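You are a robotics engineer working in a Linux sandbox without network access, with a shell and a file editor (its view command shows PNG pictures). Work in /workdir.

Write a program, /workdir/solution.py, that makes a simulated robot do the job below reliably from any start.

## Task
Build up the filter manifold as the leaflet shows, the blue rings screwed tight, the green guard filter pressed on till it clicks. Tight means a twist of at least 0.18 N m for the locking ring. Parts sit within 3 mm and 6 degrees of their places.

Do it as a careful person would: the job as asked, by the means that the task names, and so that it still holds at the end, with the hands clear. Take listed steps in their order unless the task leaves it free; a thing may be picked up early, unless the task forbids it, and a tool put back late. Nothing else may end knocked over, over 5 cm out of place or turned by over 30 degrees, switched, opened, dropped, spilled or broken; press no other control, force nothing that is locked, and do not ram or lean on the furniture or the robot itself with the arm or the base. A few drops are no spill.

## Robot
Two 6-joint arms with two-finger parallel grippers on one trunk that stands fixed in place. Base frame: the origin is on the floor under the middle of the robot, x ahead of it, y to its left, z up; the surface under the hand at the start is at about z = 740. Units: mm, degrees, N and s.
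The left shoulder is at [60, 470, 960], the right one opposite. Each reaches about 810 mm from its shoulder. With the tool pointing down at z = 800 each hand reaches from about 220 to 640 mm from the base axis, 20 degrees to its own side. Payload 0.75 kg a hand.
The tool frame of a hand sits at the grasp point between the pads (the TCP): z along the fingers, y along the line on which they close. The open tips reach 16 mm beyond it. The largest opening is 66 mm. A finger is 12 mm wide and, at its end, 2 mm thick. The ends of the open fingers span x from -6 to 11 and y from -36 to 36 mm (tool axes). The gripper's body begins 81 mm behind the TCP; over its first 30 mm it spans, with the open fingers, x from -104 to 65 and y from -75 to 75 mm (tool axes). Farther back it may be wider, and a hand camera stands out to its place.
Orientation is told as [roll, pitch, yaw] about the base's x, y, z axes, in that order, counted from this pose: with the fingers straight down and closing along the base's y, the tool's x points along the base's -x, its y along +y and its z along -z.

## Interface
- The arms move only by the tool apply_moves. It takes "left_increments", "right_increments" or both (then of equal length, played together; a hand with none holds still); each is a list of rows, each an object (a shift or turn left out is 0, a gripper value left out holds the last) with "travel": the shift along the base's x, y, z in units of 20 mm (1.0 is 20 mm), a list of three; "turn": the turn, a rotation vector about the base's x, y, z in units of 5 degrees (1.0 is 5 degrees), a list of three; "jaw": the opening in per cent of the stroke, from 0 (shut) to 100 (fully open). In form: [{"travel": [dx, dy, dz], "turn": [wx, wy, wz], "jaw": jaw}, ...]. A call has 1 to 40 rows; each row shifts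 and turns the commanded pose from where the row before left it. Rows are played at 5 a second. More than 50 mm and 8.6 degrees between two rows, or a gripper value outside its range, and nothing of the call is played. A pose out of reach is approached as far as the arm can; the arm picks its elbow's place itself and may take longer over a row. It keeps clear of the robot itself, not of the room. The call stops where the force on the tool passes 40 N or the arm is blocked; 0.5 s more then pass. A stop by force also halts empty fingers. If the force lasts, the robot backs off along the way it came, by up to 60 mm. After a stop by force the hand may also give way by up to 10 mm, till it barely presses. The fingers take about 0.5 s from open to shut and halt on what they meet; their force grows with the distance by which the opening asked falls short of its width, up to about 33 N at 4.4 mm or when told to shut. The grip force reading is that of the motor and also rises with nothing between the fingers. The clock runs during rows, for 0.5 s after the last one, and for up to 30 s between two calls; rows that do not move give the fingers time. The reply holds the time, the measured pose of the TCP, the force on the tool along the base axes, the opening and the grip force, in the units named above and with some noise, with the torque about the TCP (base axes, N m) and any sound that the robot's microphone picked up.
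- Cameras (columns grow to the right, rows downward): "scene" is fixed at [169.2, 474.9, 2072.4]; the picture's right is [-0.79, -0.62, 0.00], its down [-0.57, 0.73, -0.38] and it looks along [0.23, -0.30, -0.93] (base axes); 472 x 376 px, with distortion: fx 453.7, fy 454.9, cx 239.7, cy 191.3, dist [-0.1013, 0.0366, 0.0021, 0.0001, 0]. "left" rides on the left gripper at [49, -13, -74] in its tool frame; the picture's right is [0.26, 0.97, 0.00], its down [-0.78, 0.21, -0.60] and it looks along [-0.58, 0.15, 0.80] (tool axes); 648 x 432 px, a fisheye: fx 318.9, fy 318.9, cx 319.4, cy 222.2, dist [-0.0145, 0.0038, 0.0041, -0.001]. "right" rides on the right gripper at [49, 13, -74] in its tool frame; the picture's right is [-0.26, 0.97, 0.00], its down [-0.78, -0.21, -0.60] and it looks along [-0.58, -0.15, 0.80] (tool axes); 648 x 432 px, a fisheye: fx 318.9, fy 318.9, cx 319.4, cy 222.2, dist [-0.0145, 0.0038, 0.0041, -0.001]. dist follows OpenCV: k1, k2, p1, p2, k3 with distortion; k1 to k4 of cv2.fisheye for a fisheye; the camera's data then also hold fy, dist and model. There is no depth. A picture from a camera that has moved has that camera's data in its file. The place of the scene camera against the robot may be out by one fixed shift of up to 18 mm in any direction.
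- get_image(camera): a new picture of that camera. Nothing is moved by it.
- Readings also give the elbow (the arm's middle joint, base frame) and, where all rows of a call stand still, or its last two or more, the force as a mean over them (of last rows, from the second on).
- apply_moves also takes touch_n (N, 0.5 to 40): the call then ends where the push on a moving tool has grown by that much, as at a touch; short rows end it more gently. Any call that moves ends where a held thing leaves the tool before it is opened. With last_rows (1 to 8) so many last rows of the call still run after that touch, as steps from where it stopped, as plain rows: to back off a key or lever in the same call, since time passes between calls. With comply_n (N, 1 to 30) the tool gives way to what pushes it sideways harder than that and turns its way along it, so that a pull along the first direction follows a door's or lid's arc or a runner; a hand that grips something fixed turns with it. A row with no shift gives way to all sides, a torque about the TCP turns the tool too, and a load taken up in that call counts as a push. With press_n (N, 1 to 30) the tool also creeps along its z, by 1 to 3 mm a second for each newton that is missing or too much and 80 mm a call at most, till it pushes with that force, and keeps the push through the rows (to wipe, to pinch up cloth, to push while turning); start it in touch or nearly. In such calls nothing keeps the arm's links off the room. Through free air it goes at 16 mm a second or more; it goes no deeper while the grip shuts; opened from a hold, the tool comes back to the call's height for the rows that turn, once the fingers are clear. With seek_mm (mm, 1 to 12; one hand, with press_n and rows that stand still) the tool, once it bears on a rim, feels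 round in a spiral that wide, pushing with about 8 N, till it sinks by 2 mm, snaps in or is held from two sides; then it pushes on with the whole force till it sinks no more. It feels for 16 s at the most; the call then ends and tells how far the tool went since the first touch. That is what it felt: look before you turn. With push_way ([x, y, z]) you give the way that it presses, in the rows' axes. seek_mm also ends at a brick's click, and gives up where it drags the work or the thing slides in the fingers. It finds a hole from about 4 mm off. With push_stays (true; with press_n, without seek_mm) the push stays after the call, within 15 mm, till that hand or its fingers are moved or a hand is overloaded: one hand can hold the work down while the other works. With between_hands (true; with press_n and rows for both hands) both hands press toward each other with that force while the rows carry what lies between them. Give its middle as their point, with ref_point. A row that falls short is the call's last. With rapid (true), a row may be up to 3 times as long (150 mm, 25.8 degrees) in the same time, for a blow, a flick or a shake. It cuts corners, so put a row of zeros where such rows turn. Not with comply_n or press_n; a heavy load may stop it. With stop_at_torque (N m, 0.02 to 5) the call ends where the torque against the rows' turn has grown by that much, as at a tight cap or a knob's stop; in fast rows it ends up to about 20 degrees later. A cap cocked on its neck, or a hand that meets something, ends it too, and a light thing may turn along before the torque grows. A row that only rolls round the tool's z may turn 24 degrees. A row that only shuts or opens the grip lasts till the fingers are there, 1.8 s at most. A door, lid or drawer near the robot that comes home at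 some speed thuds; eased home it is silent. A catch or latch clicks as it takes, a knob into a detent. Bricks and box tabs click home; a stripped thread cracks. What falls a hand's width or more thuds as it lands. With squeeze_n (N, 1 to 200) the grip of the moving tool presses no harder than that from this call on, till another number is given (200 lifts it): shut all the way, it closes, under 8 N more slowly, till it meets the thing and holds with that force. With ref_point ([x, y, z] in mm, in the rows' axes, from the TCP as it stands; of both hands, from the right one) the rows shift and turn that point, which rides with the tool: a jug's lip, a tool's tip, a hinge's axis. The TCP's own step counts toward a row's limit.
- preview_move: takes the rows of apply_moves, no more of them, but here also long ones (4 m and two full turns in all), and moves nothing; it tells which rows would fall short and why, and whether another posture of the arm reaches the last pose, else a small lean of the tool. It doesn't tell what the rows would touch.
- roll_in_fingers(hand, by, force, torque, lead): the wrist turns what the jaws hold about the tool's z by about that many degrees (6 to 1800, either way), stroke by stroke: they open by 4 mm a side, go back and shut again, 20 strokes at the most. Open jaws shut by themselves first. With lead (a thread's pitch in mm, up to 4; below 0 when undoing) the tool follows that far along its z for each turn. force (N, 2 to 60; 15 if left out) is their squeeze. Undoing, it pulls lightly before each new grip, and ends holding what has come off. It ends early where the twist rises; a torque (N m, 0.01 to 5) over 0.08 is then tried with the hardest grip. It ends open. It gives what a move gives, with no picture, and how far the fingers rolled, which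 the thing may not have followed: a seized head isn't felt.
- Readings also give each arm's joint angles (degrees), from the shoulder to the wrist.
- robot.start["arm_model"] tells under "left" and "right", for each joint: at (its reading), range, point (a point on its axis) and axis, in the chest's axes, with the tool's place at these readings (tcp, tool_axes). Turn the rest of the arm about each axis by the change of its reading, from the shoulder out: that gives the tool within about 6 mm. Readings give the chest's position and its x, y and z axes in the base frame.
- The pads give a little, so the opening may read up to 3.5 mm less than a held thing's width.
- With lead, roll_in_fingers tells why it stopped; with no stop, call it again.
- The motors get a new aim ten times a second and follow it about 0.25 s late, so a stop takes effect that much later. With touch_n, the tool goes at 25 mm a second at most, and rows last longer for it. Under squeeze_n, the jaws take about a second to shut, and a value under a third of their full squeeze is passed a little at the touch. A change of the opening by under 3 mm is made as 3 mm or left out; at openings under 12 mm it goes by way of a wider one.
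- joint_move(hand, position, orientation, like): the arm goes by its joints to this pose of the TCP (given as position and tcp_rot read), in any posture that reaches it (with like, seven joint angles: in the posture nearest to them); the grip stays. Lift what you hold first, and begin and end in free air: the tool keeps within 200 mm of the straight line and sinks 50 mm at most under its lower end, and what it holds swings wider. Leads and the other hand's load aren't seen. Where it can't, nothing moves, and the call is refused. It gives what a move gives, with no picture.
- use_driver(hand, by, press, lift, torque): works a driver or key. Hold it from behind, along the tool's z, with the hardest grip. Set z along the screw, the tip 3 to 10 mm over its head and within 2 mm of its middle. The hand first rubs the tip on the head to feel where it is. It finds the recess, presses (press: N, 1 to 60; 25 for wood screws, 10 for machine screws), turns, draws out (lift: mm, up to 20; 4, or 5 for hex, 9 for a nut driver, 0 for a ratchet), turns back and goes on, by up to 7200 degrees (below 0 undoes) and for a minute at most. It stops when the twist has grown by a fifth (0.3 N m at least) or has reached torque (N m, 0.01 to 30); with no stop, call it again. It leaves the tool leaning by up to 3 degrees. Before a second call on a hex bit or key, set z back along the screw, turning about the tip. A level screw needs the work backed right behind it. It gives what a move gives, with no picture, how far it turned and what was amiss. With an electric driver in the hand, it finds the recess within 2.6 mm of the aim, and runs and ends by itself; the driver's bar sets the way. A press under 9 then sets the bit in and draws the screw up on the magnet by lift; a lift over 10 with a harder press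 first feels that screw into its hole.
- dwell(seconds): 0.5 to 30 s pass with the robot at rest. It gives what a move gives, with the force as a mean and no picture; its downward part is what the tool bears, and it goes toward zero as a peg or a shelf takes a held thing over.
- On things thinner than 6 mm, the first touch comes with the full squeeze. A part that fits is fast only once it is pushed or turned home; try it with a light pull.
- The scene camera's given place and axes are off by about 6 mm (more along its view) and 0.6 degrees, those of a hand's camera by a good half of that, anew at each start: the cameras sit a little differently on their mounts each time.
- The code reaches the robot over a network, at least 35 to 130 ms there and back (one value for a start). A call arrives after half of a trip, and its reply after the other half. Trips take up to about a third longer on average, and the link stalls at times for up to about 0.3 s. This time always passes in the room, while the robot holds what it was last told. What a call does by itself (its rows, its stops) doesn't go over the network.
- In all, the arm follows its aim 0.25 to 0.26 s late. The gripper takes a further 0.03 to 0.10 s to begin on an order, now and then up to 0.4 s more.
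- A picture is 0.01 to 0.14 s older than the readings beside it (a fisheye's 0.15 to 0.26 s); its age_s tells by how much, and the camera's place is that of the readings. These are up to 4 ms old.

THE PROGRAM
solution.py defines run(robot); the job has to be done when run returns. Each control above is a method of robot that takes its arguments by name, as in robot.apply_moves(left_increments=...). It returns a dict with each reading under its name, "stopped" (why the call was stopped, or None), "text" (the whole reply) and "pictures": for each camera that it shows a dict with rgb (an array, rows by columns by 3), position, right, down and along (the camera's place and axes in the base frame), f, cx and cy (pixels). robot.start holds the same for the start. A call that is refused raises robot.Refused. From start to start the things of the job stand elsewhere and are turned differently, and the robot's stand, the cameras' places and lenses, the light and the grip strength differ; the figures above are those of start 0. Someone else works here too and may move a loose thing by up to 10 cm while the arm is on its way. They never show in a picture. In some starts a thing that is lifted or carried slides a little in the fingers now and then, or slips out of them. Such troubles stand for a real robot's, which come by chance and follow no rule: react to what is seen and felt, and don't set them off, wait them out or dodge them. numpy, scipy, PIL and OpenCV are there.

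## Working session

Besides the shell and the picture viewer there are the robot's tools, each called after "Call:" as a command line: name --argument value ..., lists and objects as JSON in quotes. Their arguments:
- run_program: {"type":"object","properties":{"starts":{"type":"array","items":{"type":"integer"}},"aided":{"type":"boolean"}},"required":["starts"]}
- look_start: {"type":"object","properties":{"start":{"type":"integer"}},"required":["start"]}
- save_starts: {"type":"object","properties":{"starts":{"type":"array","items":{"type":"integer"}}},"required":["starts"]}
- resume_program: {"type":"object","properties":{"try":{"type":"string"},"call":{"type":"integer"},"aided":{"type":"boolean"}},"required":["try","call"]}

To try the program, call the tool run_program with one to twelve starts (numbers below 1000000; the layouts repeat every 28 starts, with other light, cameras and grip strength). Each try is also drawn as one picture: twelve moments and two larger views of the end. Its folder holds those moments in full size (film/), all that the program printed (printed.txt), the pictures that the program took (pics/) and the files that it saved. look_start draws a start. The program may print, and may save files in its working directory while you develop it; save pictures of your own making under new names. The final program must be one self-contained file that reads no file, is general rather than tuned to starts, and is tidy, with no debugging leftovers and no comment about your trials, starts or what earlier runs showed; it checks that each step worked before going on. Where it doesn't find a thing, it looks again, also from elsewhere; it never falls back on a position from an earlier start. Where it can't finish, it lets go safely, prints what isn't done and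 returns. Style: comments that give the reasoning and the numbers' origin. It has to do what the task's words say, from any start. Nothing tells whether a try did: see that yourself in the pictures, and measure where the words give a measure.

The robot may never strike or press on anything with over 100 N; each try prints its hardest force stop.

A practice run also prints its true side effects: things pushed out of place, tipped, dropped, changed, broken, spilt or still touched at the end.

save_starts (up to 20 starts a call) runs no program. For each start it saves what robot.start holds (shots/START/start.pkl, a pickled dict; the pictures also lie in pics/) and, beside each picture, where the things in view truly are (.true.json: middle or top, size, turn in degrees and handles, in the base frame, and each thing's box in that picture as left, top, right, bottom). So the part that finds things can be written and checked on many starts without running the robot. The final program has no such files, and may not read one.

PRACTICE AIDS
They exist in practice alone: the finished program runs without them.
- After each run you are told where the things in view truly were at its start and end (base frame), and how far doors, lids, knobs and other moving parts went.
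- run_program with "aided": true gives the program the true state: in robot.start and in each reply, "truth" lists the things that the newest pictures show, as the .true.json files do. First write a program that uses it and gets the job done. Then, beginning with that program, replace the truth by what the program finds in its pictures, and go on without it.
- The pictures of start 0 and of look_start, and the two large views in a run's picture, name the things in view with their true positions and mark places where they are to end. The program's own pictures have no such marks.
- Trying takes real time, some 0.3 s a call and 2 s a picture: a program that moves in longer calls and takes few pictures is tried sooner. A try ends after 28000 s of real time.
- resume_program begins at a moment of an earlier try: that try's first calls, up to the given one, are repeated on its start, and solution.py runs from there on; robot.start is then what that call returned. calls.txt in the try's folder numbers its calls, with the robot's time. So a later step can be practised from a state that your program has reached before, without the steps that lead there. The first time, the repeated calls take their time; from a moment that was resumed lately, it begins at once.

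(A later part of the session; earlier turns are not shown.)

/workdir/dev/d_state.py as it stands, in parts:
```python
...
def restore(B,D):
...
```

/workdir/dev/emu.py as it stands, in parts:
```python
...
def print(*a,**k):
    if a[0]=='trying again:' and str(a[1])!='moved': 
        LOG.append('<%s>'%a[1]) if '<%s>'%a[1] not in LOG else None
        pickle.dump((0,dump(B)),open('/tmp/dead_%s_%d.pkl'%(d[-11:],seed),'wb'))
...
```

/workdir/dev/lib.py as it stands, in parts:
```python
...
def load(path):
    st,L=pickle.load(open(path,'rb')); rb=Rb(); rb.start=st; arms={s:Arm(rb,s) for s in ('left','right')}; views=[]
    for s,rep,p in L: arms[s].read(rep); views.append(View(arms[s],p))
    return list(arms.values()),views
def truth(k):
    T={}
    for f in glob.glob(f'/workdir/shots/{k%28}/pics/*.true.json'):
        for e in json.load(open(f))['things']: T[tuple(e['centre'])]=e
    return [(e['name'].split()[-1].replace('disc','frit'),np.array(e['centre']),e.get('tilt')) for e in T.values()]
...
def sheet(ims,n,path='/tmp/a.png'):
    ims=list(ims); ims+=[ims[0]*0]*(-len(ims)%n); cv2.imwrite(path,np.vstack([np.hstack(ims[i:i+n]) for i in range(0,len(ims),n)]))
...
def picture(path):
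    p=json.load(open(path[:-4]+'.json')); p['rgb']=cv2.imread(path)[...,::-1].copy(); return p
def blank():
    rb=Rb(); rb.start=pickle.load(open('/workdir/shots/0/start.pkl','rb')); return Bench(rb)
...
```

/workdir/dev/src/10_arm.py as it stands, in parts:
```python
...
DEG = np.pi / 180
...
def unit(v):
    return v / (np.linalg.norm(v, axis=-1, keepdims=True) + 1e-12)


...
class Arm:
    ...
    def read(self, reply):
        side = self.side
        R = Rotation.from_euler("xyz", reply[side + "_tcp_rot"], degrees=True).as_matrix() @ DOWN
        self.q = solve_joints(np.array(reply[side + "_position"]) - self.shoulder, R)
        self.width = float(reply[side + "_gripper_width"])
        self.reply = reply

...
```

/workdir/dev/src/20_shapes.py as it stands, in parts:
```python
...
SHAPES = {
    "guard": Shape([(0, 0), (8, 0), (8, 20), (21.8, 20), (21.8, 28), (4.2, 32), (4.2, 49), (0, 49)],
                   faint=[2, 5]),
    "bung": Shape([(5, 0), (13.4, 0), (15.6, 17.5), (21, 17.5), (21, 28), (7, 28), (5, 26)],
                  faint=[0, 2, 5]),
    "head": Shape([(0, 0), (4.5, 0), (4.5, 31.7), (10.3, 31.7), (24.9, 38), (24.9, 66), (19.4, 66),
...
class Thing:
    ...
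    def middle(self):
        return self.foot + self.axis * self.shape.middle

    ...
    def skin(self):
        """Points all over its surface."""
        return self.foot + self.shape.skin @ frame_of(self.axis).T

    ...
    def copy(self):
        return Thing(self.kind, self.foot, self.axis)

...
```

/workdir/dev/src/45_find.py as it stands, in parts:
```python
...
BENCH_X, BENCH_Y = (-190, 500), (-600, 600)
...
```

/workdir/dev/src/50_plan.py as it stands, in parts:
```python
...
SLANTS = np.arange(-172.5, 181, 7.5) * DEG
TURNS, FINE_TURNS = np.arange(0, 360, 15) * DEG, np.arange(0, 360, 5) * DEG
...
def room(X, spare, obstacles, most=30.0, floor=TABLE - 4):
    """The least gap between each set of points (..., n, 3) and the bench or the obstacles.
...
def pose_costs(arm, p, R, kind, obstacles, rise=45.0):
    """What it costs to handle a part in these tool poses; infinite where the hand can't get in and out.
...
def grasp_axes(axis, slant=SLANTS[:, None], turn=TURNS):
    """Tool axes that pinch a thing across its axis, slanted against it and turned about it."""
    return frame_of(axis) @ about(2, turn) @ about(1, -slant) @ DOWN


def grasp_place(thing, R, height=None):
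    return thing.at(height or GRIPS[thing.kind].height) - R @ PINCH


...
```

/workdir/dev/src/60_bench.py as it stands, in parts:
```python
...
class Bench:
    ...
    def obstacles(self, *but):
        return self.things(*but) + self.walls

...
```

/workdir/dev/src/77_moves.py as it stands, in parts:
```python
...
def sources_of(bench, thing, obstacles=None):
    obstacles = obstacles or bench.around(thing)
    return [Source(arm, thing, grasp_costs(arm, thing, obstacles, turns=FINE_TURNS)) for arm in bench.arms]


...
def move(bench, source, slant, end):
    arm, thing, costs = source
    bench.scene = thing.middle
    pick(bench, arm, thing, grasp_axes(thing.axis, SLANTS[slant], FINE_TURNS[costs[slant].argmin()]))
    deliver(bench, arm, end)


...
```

```bash
cd /workdir/dev; cat > /tmp/t2.py <<'E'
exec(open('/workdir/dev/lib.py').read())
B=restore(blank(),pickle.load(open('/workdir/runs/049_start83/ck_599.pkl','rb'))[1])
print(B.origin,B.frame,BENCH_X)
for s in B.solids: print(type(s).__name__, getattr(s,'kind',''), s.skin.min(0).round(), s.skin.max(0).round())
t=[t for t in B.loose if t.kind=='funnel'][0]
obs=B.obstacles(t); sh=SHAPES['funnel']; print(sh.size, sh.safe_rests)
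ys=np.arange(220,-221,-20)
print('   ',' '.join('%4d'%y for y in ys))
for x in range(660,280,-20):
    row=[]
    for y in ys:
        pose=t.copy(); pose.move(np.array([x,y,0])-t.middle*(1,1,0))
        g=room(pose.skin[None],0,obs,floor=0)[0]
        if g<3: row.append('   #'); continue
        R=grasp_axes(pose.axis,SLANTS[np.abs(SLANTS)<50*DEG][::2,None],TURNS)
        c=[pose_costs(a,grasp_place(pose,R),R,'funnel',obs).min() for a in B.arms]
        row.append('%4.0f'%max(c) if np.isfinite(max(c)) else '   L' if np.isfinite(c[0]) else '   R' if np.isfinite(c[1]) else '   .')
    print(x,' '.join(row))
E
python3 /tmp/t2.py; cat src/60_bench.py | sed -n 1,140p
```

```text
[541.75  42.76 740.  ] [[ 1.  0.  0.]
 [-0.  1.  0.]
 [ 0.  0.  1.]] (-190, 500)
Block  [ 529. -127.  756.] [554. 193. 780.]
Block  [398. -61. 740.] [435. 147. 744.]
Block  [654.  57. 740.] [691. 267. 776.]
Block  [649.  43. 740.] [696. 281. 746.]
Block  [ 491. -109.  740.] [591. -85. 745.]
Block  [ 521. -102.  740.] [561. -92. 788.]
Block  [492. 171. 740.] [592. 195. 745.]
Block  [522. 178. 740.] [562. 188. 788.]
Block  [410. -33. 740.] [423. -21. 754.]
Block  [411.  37. 740.] [423.  49. 754.]
Block  [411. 107. 740.] [423. 119. 754.]
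Block  [ 777. -210.  739.] [ 988.  229. 1005.]
39.388957843537824 [np.float64(0.0), np.float64(1.6211738339759545), np.float64(3.141592653589793)]
     220  200  180  160  140  120  100   80   60   40   20    0  -20  -40  -60  -80 -100 -120 -140 -160 -180 -200 -220
660    #    #    #    #    #    #    #    #    #    #    #    .    .    .    .    R    R    R    R    R    R    R    R
640    #    #    #    #    #    #    #    #    #    #    #    .    .    .    .    .    R    R    R    R    R    R    R
620    L    L    L    L    L    .    .    .    .    .    .    .    .    .    .    .    .    R    R    R    R    R    R
600    L    #    #    #    .    .    .    .    .    .    .    .    .    .    .    #    #    #    R    R    R    R    R
580    #    #    #    #    #    .    .    .    #    #    #    .    .    #    #    #    #    #    #    #    #    R    R
560    #    #    #    #    #    #    #    #    #    #    #    #    #    #    #    #    #    #    #    #    #    #    R
540    #    #    #    #    #    #    #    #    #    #    #    #    #    #    #    #    #    #    #    #    #    #    R
520    #    #    #    #    #    #    #    #    #    #    #    #    #    #    #    #    #    #    #    #    #    #    R
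500    #    #    #    #    #    L   17   18    #    #    2    3    2    #    #    #    #    #    #    #    #    R    R
480    L    #    #    #    L    5    4    2    2    2    2    2    2    2    2    #    #    #    R    R    R    R    R
460    L    L    L    L    #    #    #    #    #    #    #    #    #    #    #    2    2    3    8    R    R    R    R
440    L    L    L    #    #    #    #    #    #    #    #    #    #    #    #    #    #    #    #   25    R    R    R
420    L    L    L    #    #    #    #    #    #    #    #    #    #    #    #    #    #    #    #    #    R    R    R
400    L    L   19    #    #    #    #    #    #    #    #    #    #    #    #    #    #    #    #    #   19    R    R
380    L    L    4    #    #    #    #    #    #    #    #    #    #    #    #    #    #    #    #    #    4    R    R
360    L   18    3    2    2    1    0    0    0    0    0    0    0    0    0    0    #    #    #    #    3   18    R
340    L    5    2    2    2    0    0    0    0    0    0    0    0    0    0    0    0    0    2    2    2    5    R
320   26    3    2    2    1    0    0    0    0    0    0    0    0    0    0    0    0    0    1    2    2    3   27
300   12    3    2    2    1    0    0    0    0    0    0    0    0    0    0    0    0    0    1    2    2    2   12
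# ----------------------------------------------------------------------------- the bench

STEPS = ("guard", "bung", "head", "frit", "funnel", "ring", "lid")  # the leaflet's order
COUNTS = {kind: 1 if kind == "guard" else 3 for kind in STEPS}
UNIT = ("head", "frit", "funnel", "ring")

# What each part is put on, and how far its foot then lies above that one's foot (mm, measured in
# pictures of fitted parts; the ring before it is turned).
Seat = collections.namedtuple("Seat", "on rise")
SEATS = {"guard": Seat("nipple", 46.4), "bung": Seat("cup", 46.0), "head": Seat("bung", -2.0),
         "frit": Seat("head", 62.5), "funnel": Seat("frit", 3.5), "ring": Seat("funnel", -3.2),
         "unit": Seat("bung", -2.0), "lid": Seat("unit", 120.0)}


def footing(stack, kind):
    """What a part is centred on: a funnel on the head, as the frit between them has play."""
    return stack[-2] if kind == "funnel" else stack[-1]


def seat_on(stack, kind):
    """The part as it is to sit on the stack."""
    base = footing(stack, kind)
    return Thing(kind, base.at(SEATS[kind].rise + SEATS["frit"].rise * (kind == "funnel")), base.axis)


# Poses of the left hand (the right one mirrors them) for the first look round: x, y, z, and
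# heading, tilt and roll in degrees. They cover the arm's side, high enough for an arm that is
# not yet calibrated, and differ enough to tell the errors of its joints apart.
SURVEY = [(280, 430, 980, 0, -8, 0), (440, 440, 980, 0, 0, 0), (590, 410, 980, -10, 12, 0),
          (560, 140, 970, -20, 22, 0), (430, 130, 970, -25, 0, 0), (280, 130, 980, -15, -8, 0),
          (430, 290, 940, -95, 15, 0), (470, 130, 920, -42, 42, 0), (470, 150, 950, -40, 22, -70),
          (400, 260, 940, 45, 15, 0)]
REST = (250, 500, 1040, 0, 0, 0)  # out of the other arm's way and sight


def posture(arm, x, y, z, heading, tilt, roll):
    R = about(2, arm.sign * heading * DEG) @ about(1, -tilt * DEG) @ DOWN @ about(2, arm.sign * roll * DEG)
    return arm.joints(np.array([x, arm.sign * y, z], float), R)


class Bench:
    """What is known of the work place, and the looking that keeps it up to date."""

    def __init__(self, robot):
        self.robot = robot
        self.arms = left, right = Arm(robot, "left"), Arm(robot, "right")
        left.other, right.other = right, left
        self.solids, self.walls = [], [Block(corners) for corners in ROBOT]
        self.stacks, self.loose = [], []  # each stack: its cup or nipple, then what sits on it
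        self.doubtful = []  # likenesses of parts that were too faint to be sure of
        self.refuted = []  # where parts were thought to be, but a close look failed to show them
        self.units = 0  # how many rings have been screwed on
        self.unchecked = []  # stacks that may have been disturbed
        self.lost = []  # the kinds that the last hunt left missing
        self.origin, self.frame = None, None
        self.scene = None  # where a part was last handled
        self.working = None  # the arm that is away from its rest

    def things(self, *but):
        """Everything on the bench that can hide something."""
        return [thing for thing in self.solids + self.loose + sum(self.stacks, []) if thing not in but]

    def obstacles(self, *but):
        return self.things(*but) + self.walls

    def missing(self):
        """The kinds of which a part's place isn't known."""
        parts = self.loose + sum(self.stacks, []) + [arm.load for arm in self.arms if arm.load]
        known = collections.Counter(thing.kind for thing in parts)
        known.update(UNIT * self.units)
        return [kind for kind, count in {**COUNTS, "unit": self.units}.items() if known[kind] < count]

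    def newly_missing(self):
        return set(self.missing()) - set(self.lost)

    def under(self, thing):
        """The stacks on which a loose thing lies: none, as a rule."""
        return [stack for stack in self.stacks if thing.middle[2] > TABLE + 52
                and np.linalg.norm((thing.middle - stack[0].foot)[:2]) < 30]

    def around(self, thing):
        """The obstacles to a hand that takes this thing. What it lies on may be touched."""
        return self.obstacles(thing, *sum(self.under(thing), [])[-1:])

    def wanting(self, kind, but=None):
        """The stacks that are ready for this kind and have nothing else lying on them."""
        taken = sum((self.under(thing) for thing in self.loose if thing is not but), [])
        return [stack for stack in self.stacks if stack[-1].kind == SEATS[kind].on and stack not in taken]

    def doubt(self, thing):
        """A part was not seen where it should be: a loose one is then missing, a stack needs a look."""
        self.loose = [other for other in self.loose if other is not thing]
        self.refuted.append(thing.copy())
        self.unchecked += [stack for stack in self.stacks if thing in stack]

    def cells(self):
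        grid = box(np.arange(BENCH_X[0] + 30, 370, CELL), np.arange(BENCH_Y[0] + 30, BENCH_Y[1], CELL), [20])
        return self.origin + grid @ self.frame.T

    def look(self, arm):
        return View(arm, self.robot.get_image(camera=arm.side)["pictures"][arm.side])

    def travel(self, arm, goal, jaw=None):
        """Take the arm to these joints round everything known, the other arm resting meanwhile."""
        if self.working not in (arm, None):
            self.rest()
        self.working = arm
        load = None if arm.load is None else arm.load.skin
        way = route(arm, goal, max(arm.width, jaw or 0), self.obstacles(), load)
        arm.follow([(q, 40) for q in way], jaw)

    def rest(self):
        if self.working is not None:
            self.travel(self.working, posture(self.working, *REST), jaw=66)
            self.working = None

    def view_from(self, point, distance, shunned=(), arms=None):
        """A picture of the point by the arm that gets it best, from another side than those shunned."""
        offers = [(*vantage(arm, point, distance, self.obstacles(), [view.eye for view in shunned]), arm)
                  for arm in arms or self.arms]
        cost, q, arm = min(offers, key=lambda offer: offer[0] + 2 * (offer[2] is not self.working))
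        if not np.isfinite(cost):
            raise Unseen("no pose shows that place")
        self.travel(arm, q, jaw=66)
        return self.look(arm)

    def survey(self):
        """Look round with both hands; calibrate the arms; find the fixtures and the parts."""
        views, (left, right) = [], self.arms
        right.follow([(posture(right, *REST), 45)])
        for arm in self.arms:
            for pose in SURVEY:
                arm.follow([(posture(arm, *pose), 45)])
                views.append(self.look(arm))
            place_camera(arm, views[-len(SURVEY):])
            if arm is left:
                arm.follow([(posture(arm, *REST), 45)])
        self.working = right
        self.understand(views)
        for arm, y in ((right, -130), (right, -20), (left, 20), (left, 130)):
```

View /workdir/runs/051_start111/film.png

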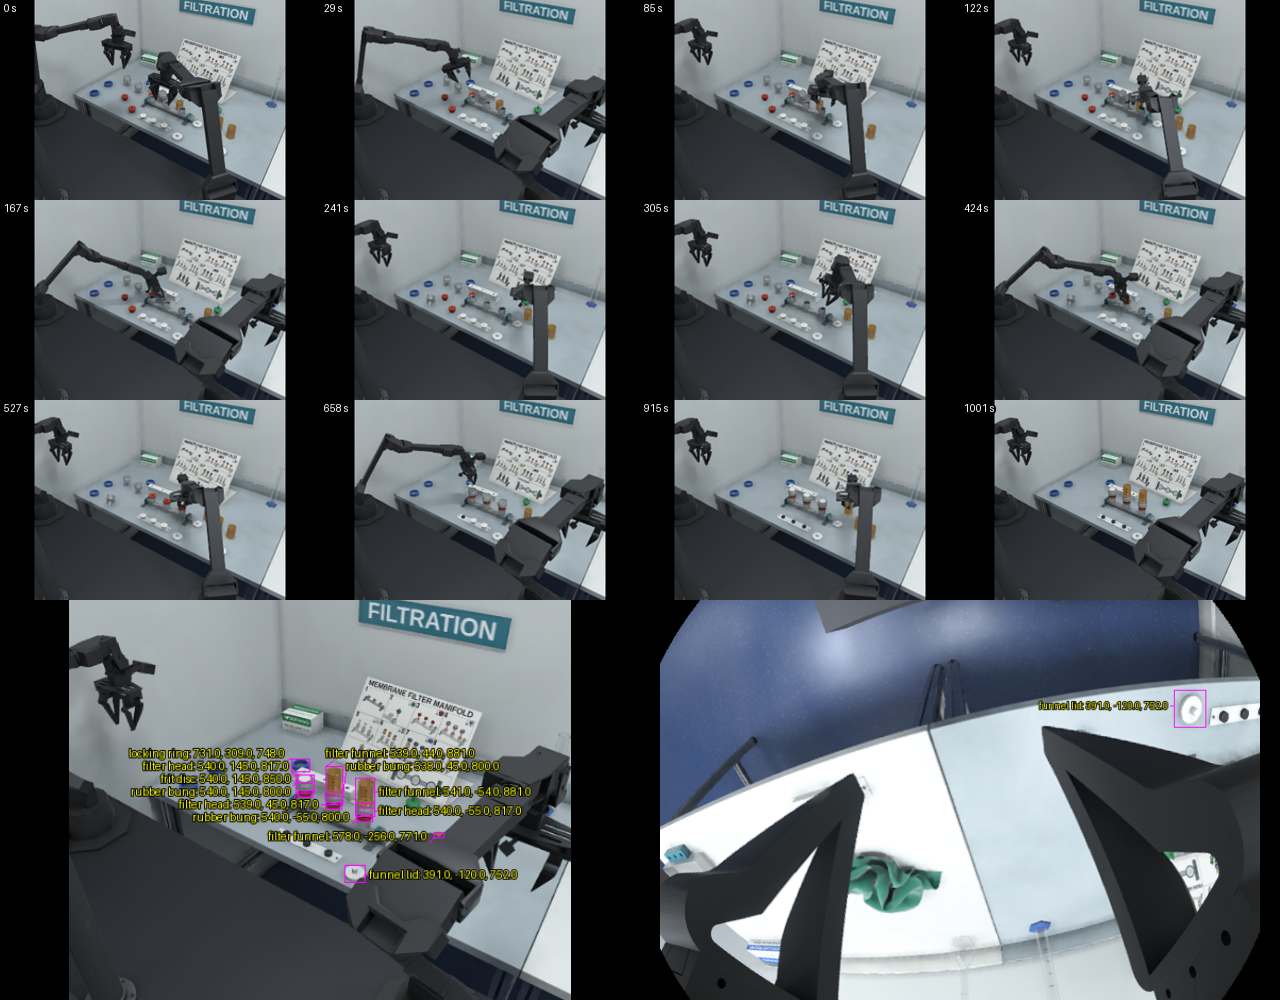

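```bash
cd /workdir/dev; sed -n 140,273p src/60_bench.py; sed -n 1,110p src/20_shapes.py
```

```text
        for arm, y in ((right, -130), (right, -20), (left, 20), (left, 130)):
            views.append(self.view_from(self.origin + self.frame @ (0, y, 60), 190, views[20:][-1:], [arm]))
        self.calibrate(views, common_spots(views))
        self.doubtful = []
        self.search(views, self.cells())
        return views

    def understand(self, views):
        pairs = common_spots(views)
        calibrate_roughly(self.arms, views, pairs)
        seats = find_manifold(views, box(np.arange(300, 650, CELL), np.arange(-270, 400, CELL), [TABLE + 50]))
        if seats is None:
            raise Trouble("the manifold was not found")
        self.stacks = [[seat] for seat in seats]
        for seat in seats:
            refit(seat, views, seats, spread=(3, 3, 1), tilt=0.001)
        self.lay_out(views, pairs)
        self.search(views, self.cells(), thorough=False)
        self.calibrate(views, pairs)

    def lay_out(self, views, pairs):
        cups = np.array([stack[0].foot for stack in self.stacks[:3]])
        along = unit((cups[2] - cups[0]) * (1, 1, 0))
        self.origin, self.frame = np.r_[cups.mean(0)[:2], TABLE], np.array([np.cross(along, UP), along, UP]).T
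        solids, walls = fixtures(self.origin, self.frame)
        for view in views:
            view.overlook([])
        self.solids = solids + [find_leaflet(views, pairs)]
        self.walls = walls + [Block(corners) for corners in ROBOT]

    def calibrate(self, views, pairs):
        marks = [stack[0] for stack in self.stacks] + [
            thing for thing in self.loose
            if thing.kind != "head" and thing.axis[2] > 0.999 and abs(thing.foot[2] - TABLE) < 2]
        for mark in marks:
            mark.axis = UP
        calibrate_finely(views, pairs, marks, self.things())
        self.lay_out(views, pairs)
        for thing in self.loose:
            if thing not in marks:
                refit(thing, views, self.things(), spread=(3, 3, 3), tilt=0.1)

    def search(self, views, cells, thorough=True):
        """Look in these pictures and squares for the parts whose place isn't known.

        The likely poses are tried first: standing, then any rest, then leaning on something."""
        for stage, coloured in itertools.product(range(3 if thorough else 1), (True, False)):
            kinds, found = [kind for kind in self.missing() if (kind in COLOURS) == coloured], []
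            if not kinds:
                continue
            for view in views:
                view.overlook(self.things())
            places = [] if coloured else busy_cells(cells, views)
            for kind in kinds:
                shape = SHAPES[kind]
                poses = shape.poses([[0], shape.rests[1:], np.radians([25, 120, 150])][stage])
                poses += [(UP, shape.middle + RACK_FLOOR)] * (stage == 1)
                if coloured:
                    places = [place for place in blob_places(kind, views)
                              if np.linalg.norm(cells - place, axis=1).min() < CELL
                              and all(thing.gap(place) > 5 for thing in self.loose if thing.kind == kind)]
                found += candidates(kind, poses, places, views, 10, self.things())
                if kind == "frit" and stage == 0:  # on its post, or slid off that and leaning on it
                    posts = self.origin + box([FRIT_STAND], np.arange(-90, 91, CELL), [POST]) @ self.frame.T
                    poses = [(axis, height + 4) for axis, height in shape.poses([27 * DEG])]
                    found += candidates(kind, poses + [(UP, POST + shape.middle)], posts, views, 8)
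            self.accept(found, views, tilt=0.1 if stage else 0.02)

    def accept(self, found, views, tilt, least=SURE):
        """Fit these guesses to the pictures and keep the good ones; the rest may be worth a closer look."""
        fitted = []
        for thing, seen_by in zip(found, views_of([thing.middle for thing in found], views, 6)):
            options = dict(views=seen_by, others=self.things(), spread=(10, 10, 3), tilt=tilt)
            if fit(thing, **options) > 0.3:
                # A barrel looks alike from both ends: the rival with more edges beyond chance wins.
                rivals = [thing] if thing.kind == "frit" else [thing, thing.flipped()]
                rivals.sort(key=lambda rival: (0.35 - fit(rival, **options)) * rival.seen)
                # A likeness that has misled twice would do so for ever.
                fitted += [rival for rival in rivals if sum(alike(rival, other) for other in self.refuted) < 2][:1]
        for thing in sorted(fitted, key=lambda thing: -thing.score):
            if thing.kind in self.missing() and not any(clash(thing, other) for other in self.things()):
                # One picture tells no distance: the likeness may lie beyond the bench.
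                sure = thing.score > least and sum(fit(thing.copy(), [view], self.things(), reaches=(2,)) > 0.33
                                                   for view in views_of([thing.middle], views, 6)[0]) > 1
                (self.loose if sure else self.doubtful).append(thing)

    def review(self, views):
        """Forget the loose parts that these pictures show to be gone."""
        for thing, seen_by in zip(list(self.loose), views_of([thing.middle for thing in self.loose], views, 3)):
            probe = thing.copy()
            if fit(probe, seen_by, self.things(thing), spread=(2, 2, 1), tilt=0.02) < 0.3 and probe.seen > 60:
                self.loose.remove(thing)

    def look_closer(self, least):
        doubts, self.doubtful = best_of([(thing.score, thing) for thing in self.doubtful
                                         if thing.kind in self.missing() and thing.score > 0.38], 4), []
        for _, thing in doubts:
            if thing.kind in self.missing() and not any(clash(thing, other) for other in self.things()):
                views = []
                for _ in range(3):
                    views += self.views_from([thing.middle], 170, views)
                self.accept([thing], views, 0.1, least)

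    def views_from(self, points, distance, shunned=()):
        """Pictures of those of the points that an arm can get to see."""
        views = []
        for point in points:
            with contextlib.suppress(Unseen):
                views.append(self.view_from(point, distance, shunned))
        return views

    def hunt(self):
        """Look till every part's place is known: where a part was last handled, then all over the bench."""
        note('HUNT', self.missing())  #D
        cells, views = self.cells(), []
        if self.scene is not None:
            centre = np.r_[self.scene[:2], TABLE + 20]
            for _ in range(3):
                views += self.views_from([centre], 270, views)
            self.doubtful = []
            self.review(views)
            self.search(views, cells[np.linalg.norm(cells - centre, axis=1) < 200])
        # The search goes up one side and down the other; each round looks from new sides.
        tour = self.origin + np.array([(x, y, 20) for i, y in enumerate(range(-500, 501, 167))
                                       for x in (-110, 60, 230)[::(-1) ** i]]) @ self.frame.T
        for least in (SURE - 0.04, SURE - 0.08):
            self.look_closer(least)
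            if self.missing():
                views += self.views_from(tour, 270, views[-len(tour):])
                self.review(views)
                self.search(views, cells)
        self.look_closer(SURE - 0.1)
        self.lost = self.missing()
        note('hunted', self.missing())  #D
# ----------------------------------------------------------------------------- shapes

class Shape:
    """A round thing: its half outline as (radius, height) corners, anticlockwise, in mm.

    `faint` lists the corners that make no visible edge, `soft` those that only show against
    the background."""

    def __init__(self, outline, faint=(), soft=()):
        self.outline, self.faint, self.soft = np.array(outline, float), faint, soft
        self.radius, self.top = self.outline.max(0)
        self.middle = (self.outline[:, 1].min() + self.top) / 2
        self.size = np.hypot(self.radius, self.top - self.middle)
        # Signed distances on a 0.25 mm grid: to the thing, and to it with its hollows filled.
        mask = np.zeros((1000, 500), np.uint8)
        cv2.fillPoly(mask, [np.round((self.outline + [0, 80]) * 64).astype(np.int32)], 1, shift=4)
        self.hollow, self.filled = (
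            np.float16(cv2.distanceTransform(1 - solid, cv2.DIST_L2, 5)
                       - cv2.distanceTransform(solid, cv2.DIST_L2, 5)) / 4
            for solid in (mask, np.maximum.accumulate(mask[:, ::-1], 1)[:, ::-1].copy()))
        self.skin = np.array([(r * np.cos(a), r * np.sin(a), z)
                              for one, two in zip(self.outline, np.roll(self.outline, -1, 0))
                              for r, z in np.linspace(one, two, int(np.linalg.norm(two - one) / 12) + 1, False)
                              for a in np.linspace(0, 2 * np.pi, int(r * 0.7) + 1, False)])
        # It can rest on each side of its hull, and safely on those that are wide for its height:
        # these are the tilts of the axis.
        hull = ConvexHull(np.vstack([self.outline, self.outline * (-1, 1)]) - (0, self.middle))
        sides = sorted((np.arccos(-nz), np.linalg.norm(np.diff(hull.points[ends], axis=0)), -depth)
                       for (nr, nz, depth), ends in zip(hull.equations, hull.simplices) if nr > -1e-6)
        self.rests = [tilt for tilt, width, _ in sides if width > 7]
        self.safe_rests = [tilt for tilt, width, height in sides if width > 0.5 * height]

    def poses(self, tilts, step=15 * DEG):
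        """(axis, height of the middle) when it touches a level top with its axis so tilted."""
        r, z = self.outline.T
        return [(about(2, heading) @ about(1, tilt) @ UP,
                 (r * np.sin(tilt) - (z - self.middle) * np.cos(tilt)).max())
                for tilt in tilts for heading in (np.arange(0, 6.28, step) if np.sin(tilt) > 0.1 else [0])]

    @staticmethod
    def cell(r, z):
        return np.clip(z * 4 + 320.5, 0, 999).astype(int), np.minimum(r * 4 + 0.5, 499).astype(int)

    def hides(self, eye, X):
        """Which of the points (in the shape's frame) it hides from the eye."""
        way = unit(eye - X)
        nearest = ((UP * self.middle - X) * way).sum(1, keepdims=True)
        along = np.clip(nearest + np.arange(-self.size, self.size, 1.2), 0.8,
                        np.linalg.norm(eye - X, axis=1, keepdims=True))
        P = X[:, None] + way[:, None] * along[..., None]
        return (self.hollow[self.cell(np.hypot(P[..., 0], P[..., 1]), P[..., 2])] < -0.45).any(1)

    @functools.lru_cache(None)
    def contour(self, slant, distance):
        """Points and directions of the edges seen from an eye in the x-z plane, 4 px apart."""
        eye = UP * self.middle + distance * np.array([np.sin(slant), 0, np.cos(slant)])
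        spacing, rows = 4 * distance / 320, []
        walls = np.roll(self.outline, -1, 0) - self.outline
        for i, (r, z) in enumerate(self.outline):
            if r > 0 and i not in self.faint:
                for a in np.linspace(0, 2 * np.pi, int(np.clip(6.3 * r / spacing, 8, 80)), False):
                    facing = walls[[i - 1, i]] @ (z - eye[2], eye[0] * np.cos(a) - r) > 0
                    if not (i in self.soft and facing.all()):
                        rows.append([r * np.cos(a), r * np.sin(a), z, -np.sin(a), np.cos(a), 0])
            dr, dz = walls[i]
            grazing = dz * r - dr * (z - eye[2])  # where the sight line just touches this wall
            if dz > 2 and abs(grazing) < dz * eye[0]:
                count = max(1, int(np.hypot(dr, dz) * np.sin(slant) / spacing))
                for t, side in itertools.product((np.arange(count) + 0.5) / count, (-1, 1)):
                    a = side * np.arccos(grazing / (dz * eye[0]))
                    out = np.array([np.cos(a), np.sin(a), 0])
                    rows.append([*((r + t * dr) * out + (z + t * dz) * UP), *(dr * out + dz * UP)])
        rows = np.array(rows)
        rows = rows[~self.hides(eye, rows[:, :3])]
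        return rows[:, :3], unit(rows[:, 3:])


SHAPES = {
    "guard": Shape([(0, 0), (8, 0), (8, 20), (21.8, 20), (21.8, 28), (4.2, 32), (4.2, 49), (0, 49)],
                   faint=[2, 5]),
    "bung": Shape([(5, 0), (13.4, 0), (15.6, 17.5), (21, 17.5), (21, 28), (7, 28), (5, 26)],
                  faint=[0, 2, 5]),
    "head": Shape([(0, 0), (4.5, 0), (4.5, 31.7), (10.3, 31.7), (24.9, 38), (24.9, 66), (19.4, 66),
                   (19.4, 62.5), (0, 62.5)], faint=[2], soft=[3]),
    "frit": Shape([(0, 0), (17.9, 0), (17.9, 6), (0, 6)]),
    "funnel": Shape([(18.5, 0), (24.3, 0), (24.3, 2.5), (21.3, 2.5), (21.3, 62), (18.5, 62)], faint=[0, 3]),
    "ring": Shape([(25.5, 0), (29.1, 0), (29.1, 17), (22, 17), (22, 11.5), (25.5, 11.5)]),
    # Head, frit, funnel and ring screwed together.
    "unit": Shape([(0, 0), (4.5, 0), (4.5, 31.7), (10.3, 31.7), (24.9, 38), (24.9, 57.8), (29.1, 57.8),
                   (29.1, 74.8), (21.3, 74.8), (21.3, 128), (18.5, 128), (18.5, 68.5), (0, 68.5)],
                  faint=[2, 5, 11], soft=[3]),
    "lid": Shape([(0, 0), (25, 0), (25, 11.2), (6.7, 11.2), (6.7, 25), (0, 25)]),
    # The fixed things are given from the bench up.
    "cup": Shape([(0, 39), (19.2, 39), (19.2, 61.3), (15.8, 61.3), (15.8, 41), (0, 41)], faint=[4]),
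    "nipple": Shape([(0, 30), (8, 30), (8, 45.2), (5, 45.2), (5, 57.5), (0, 57.5)], faint=[1]),
}


class Thing:
    """A round thing in the room: `foot` is height 0 of its outline, `axis` points up that outline."""

    def __init__(self, kind, foot, axis=UP):
        self.kind, self.shape = kind, SHAPES[kind]
        self.foot, self.axis = np.array(foot, float), np.array(axis, float)
        self.size = self.shape.size
        self.tight = False  # of a unit: its ring has been tightened
        self.weigh_at = 0  # of a loose part: the step at which to weigh whether it has to make way
        self.doubted = False  # of a fitted part: a picture from above has failed to show it
        self.tries = 0  # of a part in the fingers: how often it has been brought to a place
        self.score, self.seen = 0.0, 0  # of its last fit: the share of edge points met, and their number
```

```bash
cd /workdir; ls runs/051_start111/pics | head -150 | tr '\n' ' '; grep -n get_image runs/051_start111/calls.txt | sed -n 20,60p | cut -c1-100; python3 - <<'E'
exec(open('/workdir/dev/lib.py').read())
for t in truth(27): print(t)
E
```

```text
000_left.json 000_left.png 000_right.json 000_right.png 000_scene.json 000_scene.png 004_left.json 004_left.png 006_left.json 006_left.png 008_left.json 008_left.png 011_left.json 011_left.png 013_left.json 013_left.png 015_left.json 015_left.png 018_left.json 018_left.png 020_left.json 020_left.png 023_left.json 023_left.png 025_left.json 025_left.png 029_right.json 029_right.png 031_right.json 031_right.png 034_right.json 034_right.png 036_right.json 036_right.png 038_right.json 038_right.png 041_right.json 041_right.png 043_right.json 043_right.png 046_right.json 046_right.png 048_right.json 048_right.png 051_right.json 051_right.png 054_right.json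 054_right.png 056_right.json 056_right.png 060_left.json 060_left.png 063_left.json 063_left.png 067_right.json 067_right.png 074_right.json 074_right.png 077_right.json 077_right.png 088_right.json 088_right.png 092_left.json 092_left.png 099_left.json 099_left.png 101_left.json 101_left.png 112_left.json 112_left.png 116_right.json 116_right.png 119_right.json 119_right.png 122_right.json 122_right.png 124_right.json 124_right.png 126_right.json 126_right.png 128_right.json 128_right.png 131_right.json 131_right.png 133_right.json 133_right.png 135_right.json 135_right.png 137_right.json 137_right.png 140_right.json 140_right.png 142_right.json 142_right.png 144_right.json 144_right.png 146_right.json 146_right.png 148_right.json 148_right.png 151_right.json 151_right.png 154_left.json 154_left.png 156_left.json 156_left.png 159_left.json 159_left.png 161_left.json 161_left.png 163_left.json 163_left.png 165_left.json 165_left.png 167_left.json 167_left.png 169_left.json 169_left.png 172_left.json 172_left.png 175_right.json 175_right.png 177_right.json 177_right.png 180_right.json 180_right.png 182_right.json 182_right.png 184_right.json 184_right.png 186_right.json 186_right.png 189_right.json 189_right.png 191_right.json 191_right.png 193_right.json 193_right.png 197_left.json 197_left.png 199_left.json 199_left.png 201_left.json 201_left.png 203_left.json 203_left.png 205_left.json 205_left.png 208_left.json 208_left.png 42:42 60.7 s get_image
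44:44 84.7 s get_image
46:46 87.2 s get_image
49:49 97.6 s get_image
51:51 100.2 s get_image
54:54 120.0 s get_image
60:60 127.7 s get_image
62:62 132.0 s get_image
72:72 143.9 s get_image
75:75 161.3 s get_image
81:81 169.1 s get_image
83:83 174.1 s get_image
93:93 185.9 s get_image
96:96 197.3 s get_image
99:99 201.5 s get_image
101:101 204.4 s get_image
103:103 206.5 s get_image
105:105 209.4 s get_image
107:107 213.0 s get_image
109:109 217.3 s get_image
111:111 221.4 s get_image
113:113 223.9 s get_image
115:115 226.7 s get_image
117:117 228.8 s get_image
119:119 232.3 s get_image
121:121 234.5 s get_image
123:123 236.9 s get_image
125:125 239.2 s get_image
127:127 241.4 s get_image
130:130 251.2 s get_image
132:132 253.3 s get_image
134:134 255.5 s get_image
136:136 257.6 s get_image
138:138 259.8 s get_image
140:140 262.1 s get_image
142:142 264.2 s get_image
144:144 266.4 s get_image
146:146 271.1 s get_image
149:149 280.5 s get_image
151:151 283.8 s get_image
153:153 285.9 s get_image
('bung', array([490., 320., 754.]), 0)
('head', array([606., 122., 773.]), 0)
('frit', array([414., 115., 757.]), 0)
('funnel', array([590.,  -9., 771.]), 0)
('lid', array([ 391., -120.,  752.]), 0)
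('bung', array([605., 197., 754.]), 0)
('head', array([597., 298., 773.]), 0)
('frit', array([414.,  45., 757.]), 0)
('funnel', array([ 578., -256.,  771.]), 0)
('lid', array([ 424., -340.,  752.]), 0)
('bung', array([424., 203., 754.]), 0)
('head', array([624., 418., 773.]), 0)
('frit', array([414., -25., 757.]), 0)
('funnel', array([ 554., -334.,  771.]), 0)
('lid', array([ 533., -156.,  752.]), 0)
('ring', array([731., 309., 748.]), 0)
```

```bash
cd /workdir; python3 - <<'E'
exec(open('/workdir/dev/lib.py').read())
B=restore(blank(),pickle.load(open('/workdir/runs/048_start83/ck_51.pkl','rb'))[1])
for t in B.loose: print(t.kind,t.middle,t.axis)
d='/workdir/runs/051_start111/pics/'
ims=[cv2.imread(d+n+'.png')[::-1,::-1] for n in ('116_right','119_right','122_right','124_right','142_right','144_right')]
sheet(ims,2)
E
cat dev/src/10_arm.py | sed -n 1,140p
```

```text
bung [608.43 194.92 753.84] [0. 0. 1.]
guard [ 694.8  -201.65  764.53] [0. 0. 1.]
ring [735.36 306.38 748.42] [0. 0. 1.]
bung [494.51 318.71 753.67] [0. 0. 1.]
ring [559.92 528.34 748.4 ] [0. 0. 1.]
ring [426.88 520.26 748.53] [0. 0. 1.]
bung [427.11 201.5  754.01] [0. 0. 1.]
funnel [ 555.11 -336.47  771.07] [0. 0. 1.]
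funnel [ 579.78 -258.48  770.97] [0. 0. 1.]
funnel [592.48 -11.14 770.74] [0. 0. 1.]
lid [ 393.19 -122.32  752.47] [0. 0. 1.]
lid [ 425.26 -342.46  752.81] [0. 0. 1.]
lid [ 534.95 -158.81  752.45] [0. 0. 1.]
head [609.39 120.08 772.8 ] [ 0.01 -0.01  1.  ]
frit [416.29 -26.93 756.97] [-0.01 -0.01  1.  ]
frit [416.51  43.19 757.01] [ 0.   -0.01  1.  ]
head [600.29 296.29 772.85] [ 0.02 -0.    1.  ]
frit [416.9  113.39 756.98] [-0.01 -0.01  1.  ]
head [627.9  416.03 772.43] [0.03 0.01 1.  ]
"""Builds up the filter manifold: guard filter, bungs, heads, frits, funnels, locking rings, lids.

The arms read their own place some millimetres and degrees wrong, and the parts have about one
millimetre of play. So the program first calibrates both arms from a look round with the hand
cameras, and finds the parts by fitting their outlines to the edges in those pictures. Each part
is then measured again before it is taken, in the fingers together with its seat, and after it
has been let go. What is done next is always chosen from what is known of the bench (`next_step`),
so a part that has been moved, has slipped or sits askew is just looked for and fitted anew.

Units are mm, radians and N; places are in the base frame unless another is named.
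"""
import collections
import contextlib
import functools
import itertools

import cv2
import numpy as np
from scipy.ndimage import map_coordinates
from scipy.optimize import least_squares
from scipy.spatial import ConvexHull
from scipy.spatial.transform import Rotation

DEG = np.pi / 180
UP = np.array([0.0, 0.0, 1.0])
TABLE = 740.0  # the bench top; the arms are calibrated against it, so it is 740 by definition


class Trouble(Exception):
    """A step did not work; the caller looks again and tries anew."""


class Unseen(Trouble):
    """No arm can get a view of a place."""


# ----------------------------------------------------------------------------- geometry

def unit(v):
    return v / (np.linalg.norm(v, axis=-1, keepdims=True) + 1e-12)


def angle(a, b):
    return np.arccos(np.clip((a * b).sum(-1), -1, 1))


def about(axis, turn):
    """Rotation matrices about x, y or z (0, 1, 2) for any array of angles."""
    turn = np.asarray(turn, float)
    i, j = (axis + 1) % 3, (axis + 2) % 3
    R = np.zeros(turn.shape + (3, 3))
    R[..., axis, axis] = 1
    R[..., i, i] = R[..., j, j] = np.cos(turn)
    R[..., j, i], R[..., i, j] = np.sin(turn), -np.sin(turn)
    return R


def spin(vector):
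    return Rotation.from_rotvec(vector).as_matrix()


def spin_between(R_from, R_to):
    return Rotation.from_matrix(R_to @ np.swapaxes(R_from, -1, -2)).as_rotvec()


def nearest_rotation(M):
    u, _, vt = np.linalg.svd(M)
    return u @ vt


def frame_of(axis):
    """A frame with z along the axis and y level."""
    y = np.cross(UP, axis)
    y = unit(y) if np.linalg.norm(y) > 0.05 else unit(np.cross(axis, [1.0, 0, 0]))
    return np.array([np.cross(y, axis), y, axis]).T


# ----------------------------------------------------------------------------- arms

# Link lengths and joint ranges are those of robot.start["arm_model"], the ranges less 4 degrees or
# more. The joints are waist, shoulder, elbow, forearm roll, wrist pitch and wrist roll. The elbow
# keeps 17 degrees from straight and the wrist 14 from straight, where the robot's own controller stalls.
UPPER_ARM, FOREARM, HAND = np.array([60.0, 0, 300]), 300.0, 199.7
LOWEST = np.array([-120, -90, 28, -120, 14, -168]) * DEG
HIGHEST = np.array([120, 66, 170, 120, 121, 168]) * DEG
TOOL_IN_HAND = np.array([[0, 0, 1.0], [0, 1, 0], [-1, 0, 0]])
DOWN = np.diag([-1.0, 1, -1])  # the tool at roll, pitch and yaw 0

STIFFNESS = np.array([65.0, 250, 230, 35, 85, 10])  # N m per rad, from pushing on the bench
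FRICTION_SHOWN = 0.55  # the share of a joint's friction that shows in the force reading
IDLE_TORQUE = np.array([0, -0.06, -0.03, 0, 0, 0])  # what it shows at rest, per N m on the shoulder
TRUST_FELT = np.array([0, 0.2, 0.2, 0, 0.3, 0])  # for the other joints it is too noisy
CUBE = np.array(list(itertools.product(np.linspace(-1, 1, 11), repeat=3)))
# Samples of the chance errors in a step: the command is rounded (0.4 mm), and friction varies.
JITTER = np.linalg.qr(np.random.default_rng(0).normal(size=(9, 9)))[0] * 3 * np.r_[[0.4] * 3, [0.12] * 6]
JITTER = np.vstack([JITTER, -JITTER])

# What the calibration finds for each arm, and the spread to expect of it (mm, rad, rad per N m).
ZERO, SHIFT, LEAN, FLEX = slice(0, 6), slice(6, 9), slice(9, 11), slice(11, 15)
LENS_SHIFT, LENS_TURN = slice(15, 18), slice(18, 21)
ERROR_SPREAD = np.r_[[2.5 * DEG] * 6, [4.0] * 3, [0.5 * DEG] * 2,
                     np.array([0.1, 0.1, 0.3, 0.4]) * DEG, 3.2, 2.0, 3.5, [0.25 * DEG] * 3]


def links(q):
    """Elbow, wrist and TCP (from the shoulder), the tool's axes and the joints' axes."""
    upper = about(2, q[..., 0]) @ about(1, q[..., 1])
    fore = upper @ about(1, q[..., 2] - np.pi / 2)
    rolled = fore @ about(0, q[..., 3])
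    hand = rolled @ about(1, q[..., 4]) @ about(0, q[..., 5])
    elbow = upper @ UPPER_ARM
    wrist = elbow + FOREARM * fore[..., 0]
    axes = np.stack([UP + 0 * elbow, upper[..., 1], upper[..., 1], fore[..., 0], rolled[..., 1],
                     hand[..., 0]], -2)
    return elbow, wrist, wrist + HAND * hand[..., 0], hand @ TOOL_IN_HAND, axes


def solve_joints(p, R):
    """Elbow-up joints for tool poses given from the shoulder; a straight arm beyond reach."""
    wrist = p - HAND * R[..., 2]
    d, upper = np.linalg.norm(wrist, axis=-1), np.linalg.norm(UPPER_ARM)
    crank = np.arctan2(UPPER_ARM[0], UPPER_ARM[2])
    rise = np.arccos(np.clip((upper ** 2 + d ** 2 - FOREARM ** 2) / (2 * upper * d), -1, 1))
    bend = np.arccos(np.clip((upper ** 2 + FOREARM ** 2 - d ** 2) / (2 * upper * FOREARM), -1, 1))
    waist = np.arctan2(wrist[..., 1], wrist[..., 0])
    shoulder = np.arctan2(np.hypot(wrist[..., 0], wrist[..., 1]), wrist[..., 2]) - rise - crank
    elbow = np.pi - bend + crank
    fore = about(2, waist) @ about(1, shoulder + elbow - np.pi / 2)
    M = np.swapaxes(fore, -1, -2) @ R @ TOOL_IN_HAND.T
    return np.stack([waist, shoulder, elbow, np.arctan2(M[..., 1, 0], -M[..., 2, 0]),
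                     np.arccos(np.clip(M[..., 0, 0], -1, 1)),
                     np.arctan2(M[..., 0, 1], M[..., 0, 2])], -1)


def weight_torques(q):
    """Rough torques (N m) of the arm's weight on shoulder, elbow, forearm roll and wrist pitch."""
    elbow, wrist, tcp, _, axes = links(q)
    hand = 9.0 * 0.45 * (tcp - wrist)  # about 9 N a link, near its middle
    fore = hand + 9.0 * 1.5 * (wrist - elbow)
    moments = np.stack([fore + 9.0 * 2.5 * elbow, fore, hand, hand], -2)
```

View /tmp/a.png

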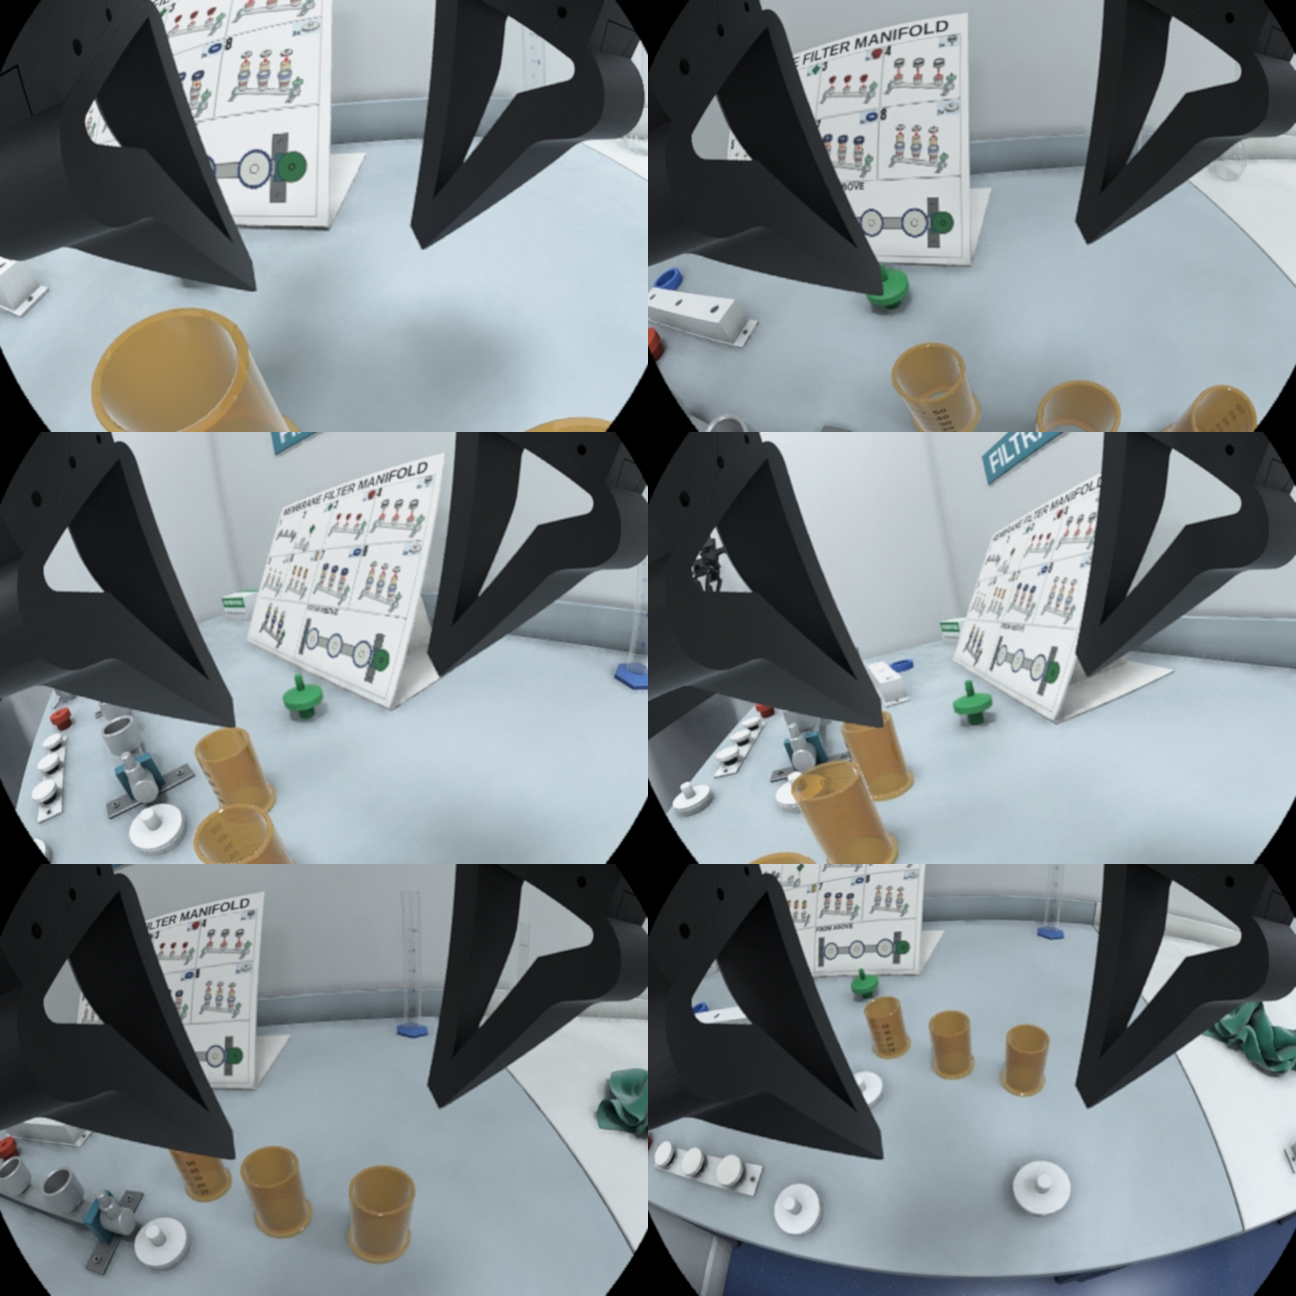

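```bash
cd /workdir; cat > /tmp/t3.py <<'E'
exec(open('/workdir/dev/lib.py').read())
d='/workdir/runs/051_start111/pics/'
def ray(n,u):
    p=picture(d+n+'.png'); h,w=p['rgb'].shape[:2]; u=np.array([w-1-u[0],h-1-u[1]],float)
    K=np.array([[p['f'],0,p['cx']],[0,p['fy'],p['cy']],[0,0,1]]); x=cv2.fisheye.undistortPoints(u[None,None],K,np.array(p['dist'],float))[0,0]
    return np.array(p['position']),unit(x[0]*np.array(p['right'])+x[1]*np.array(p['down'])+np.array(p['along']))
def hit(n,u,z):
    e,r=ray(n,u); return e+r*(z-e[2])/r[2]
for n,g,c,f in [('122_right',(303,267),(392,276),(222,315)),('124_right',(324,274),(408,289),(225,290)),('144_right',(217,121),(272,109),(235,140))]:
    print(hit(n,g,766),hit(n,c,741),hit(n,f,802))
B=restore(blank(),pickle.load(open('/workdir/runs/048_start83/ck_93.pkl','rb'))[1])
for t in B.loose: print(t.kind,t.middle.round(),end='; ')
g=[t for t in B.loose if t.kind=='guard'][0]
for x in (700,715,730,745,760):
  print()
  for y in (-200,-170,-140,-110):
    g.foot=np.array([x,y,740.]); 
    print('%5.1f/%5.1f'%(min(s.costs.min() for s in sources_of(B,g)),min(s.costs.min() for s in sources_of(B,g,B.obstacles(*B.loose)))),end='  ')
E
python3 /tmp/t3.py
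```

```text
[ 703.84 -139.35  766.  ] [ 772.07 -192.92  741.  ] [ 600.56 -201.71  802.  ]
[ 699.61 -161.68  766.  ] [ 765.04 -200.18  741.  ] [ 609.18 -224.29  802.  ]
[ 717.66 -106.83  766.  ] [ 799.21 -174.65  741.  ] [ 616.27 -172.83  802.  ]
bung [608. 195. 754.]; guard [ 695. -202.  765.]; ring [735. 306. 748.]; bung [495. 319. 754.]; ring [560. 528. 748.]; ring [427. 520. 749.]; bung [427. 201. 754.]; funnel [ 555. -336.  771.]; funnel [ 580. -258.  771.]; lid [ 393. -122.  752.]; lid [ 425. -342.  753.]; lid [ 535. -159.  752.]; frit [416. -27. 757.]; frit [417.  43. 757.]; head [600. 296. 773.]; frit [417. 113. 757.]; head [628. 416. 772.]; funnel [ 614. -179.  771.]; head [412. 275. 760.]; 
 12.7/  2.1   15.6/  2.7    inf/  3.9    inf/ 16.8  
 12.7/  2.8    inf/  3.9    inf/ 15.8    inf/  inf  
 14.2/  4.2    inf/ 16.0    inf/  inf    inf/  inf  
 40.0/ 20.1    inf/  inf    inf/  inf    inf/  inf  
  inf/  inf    inf/  inf    inf/  inf    inf/  inf  
```

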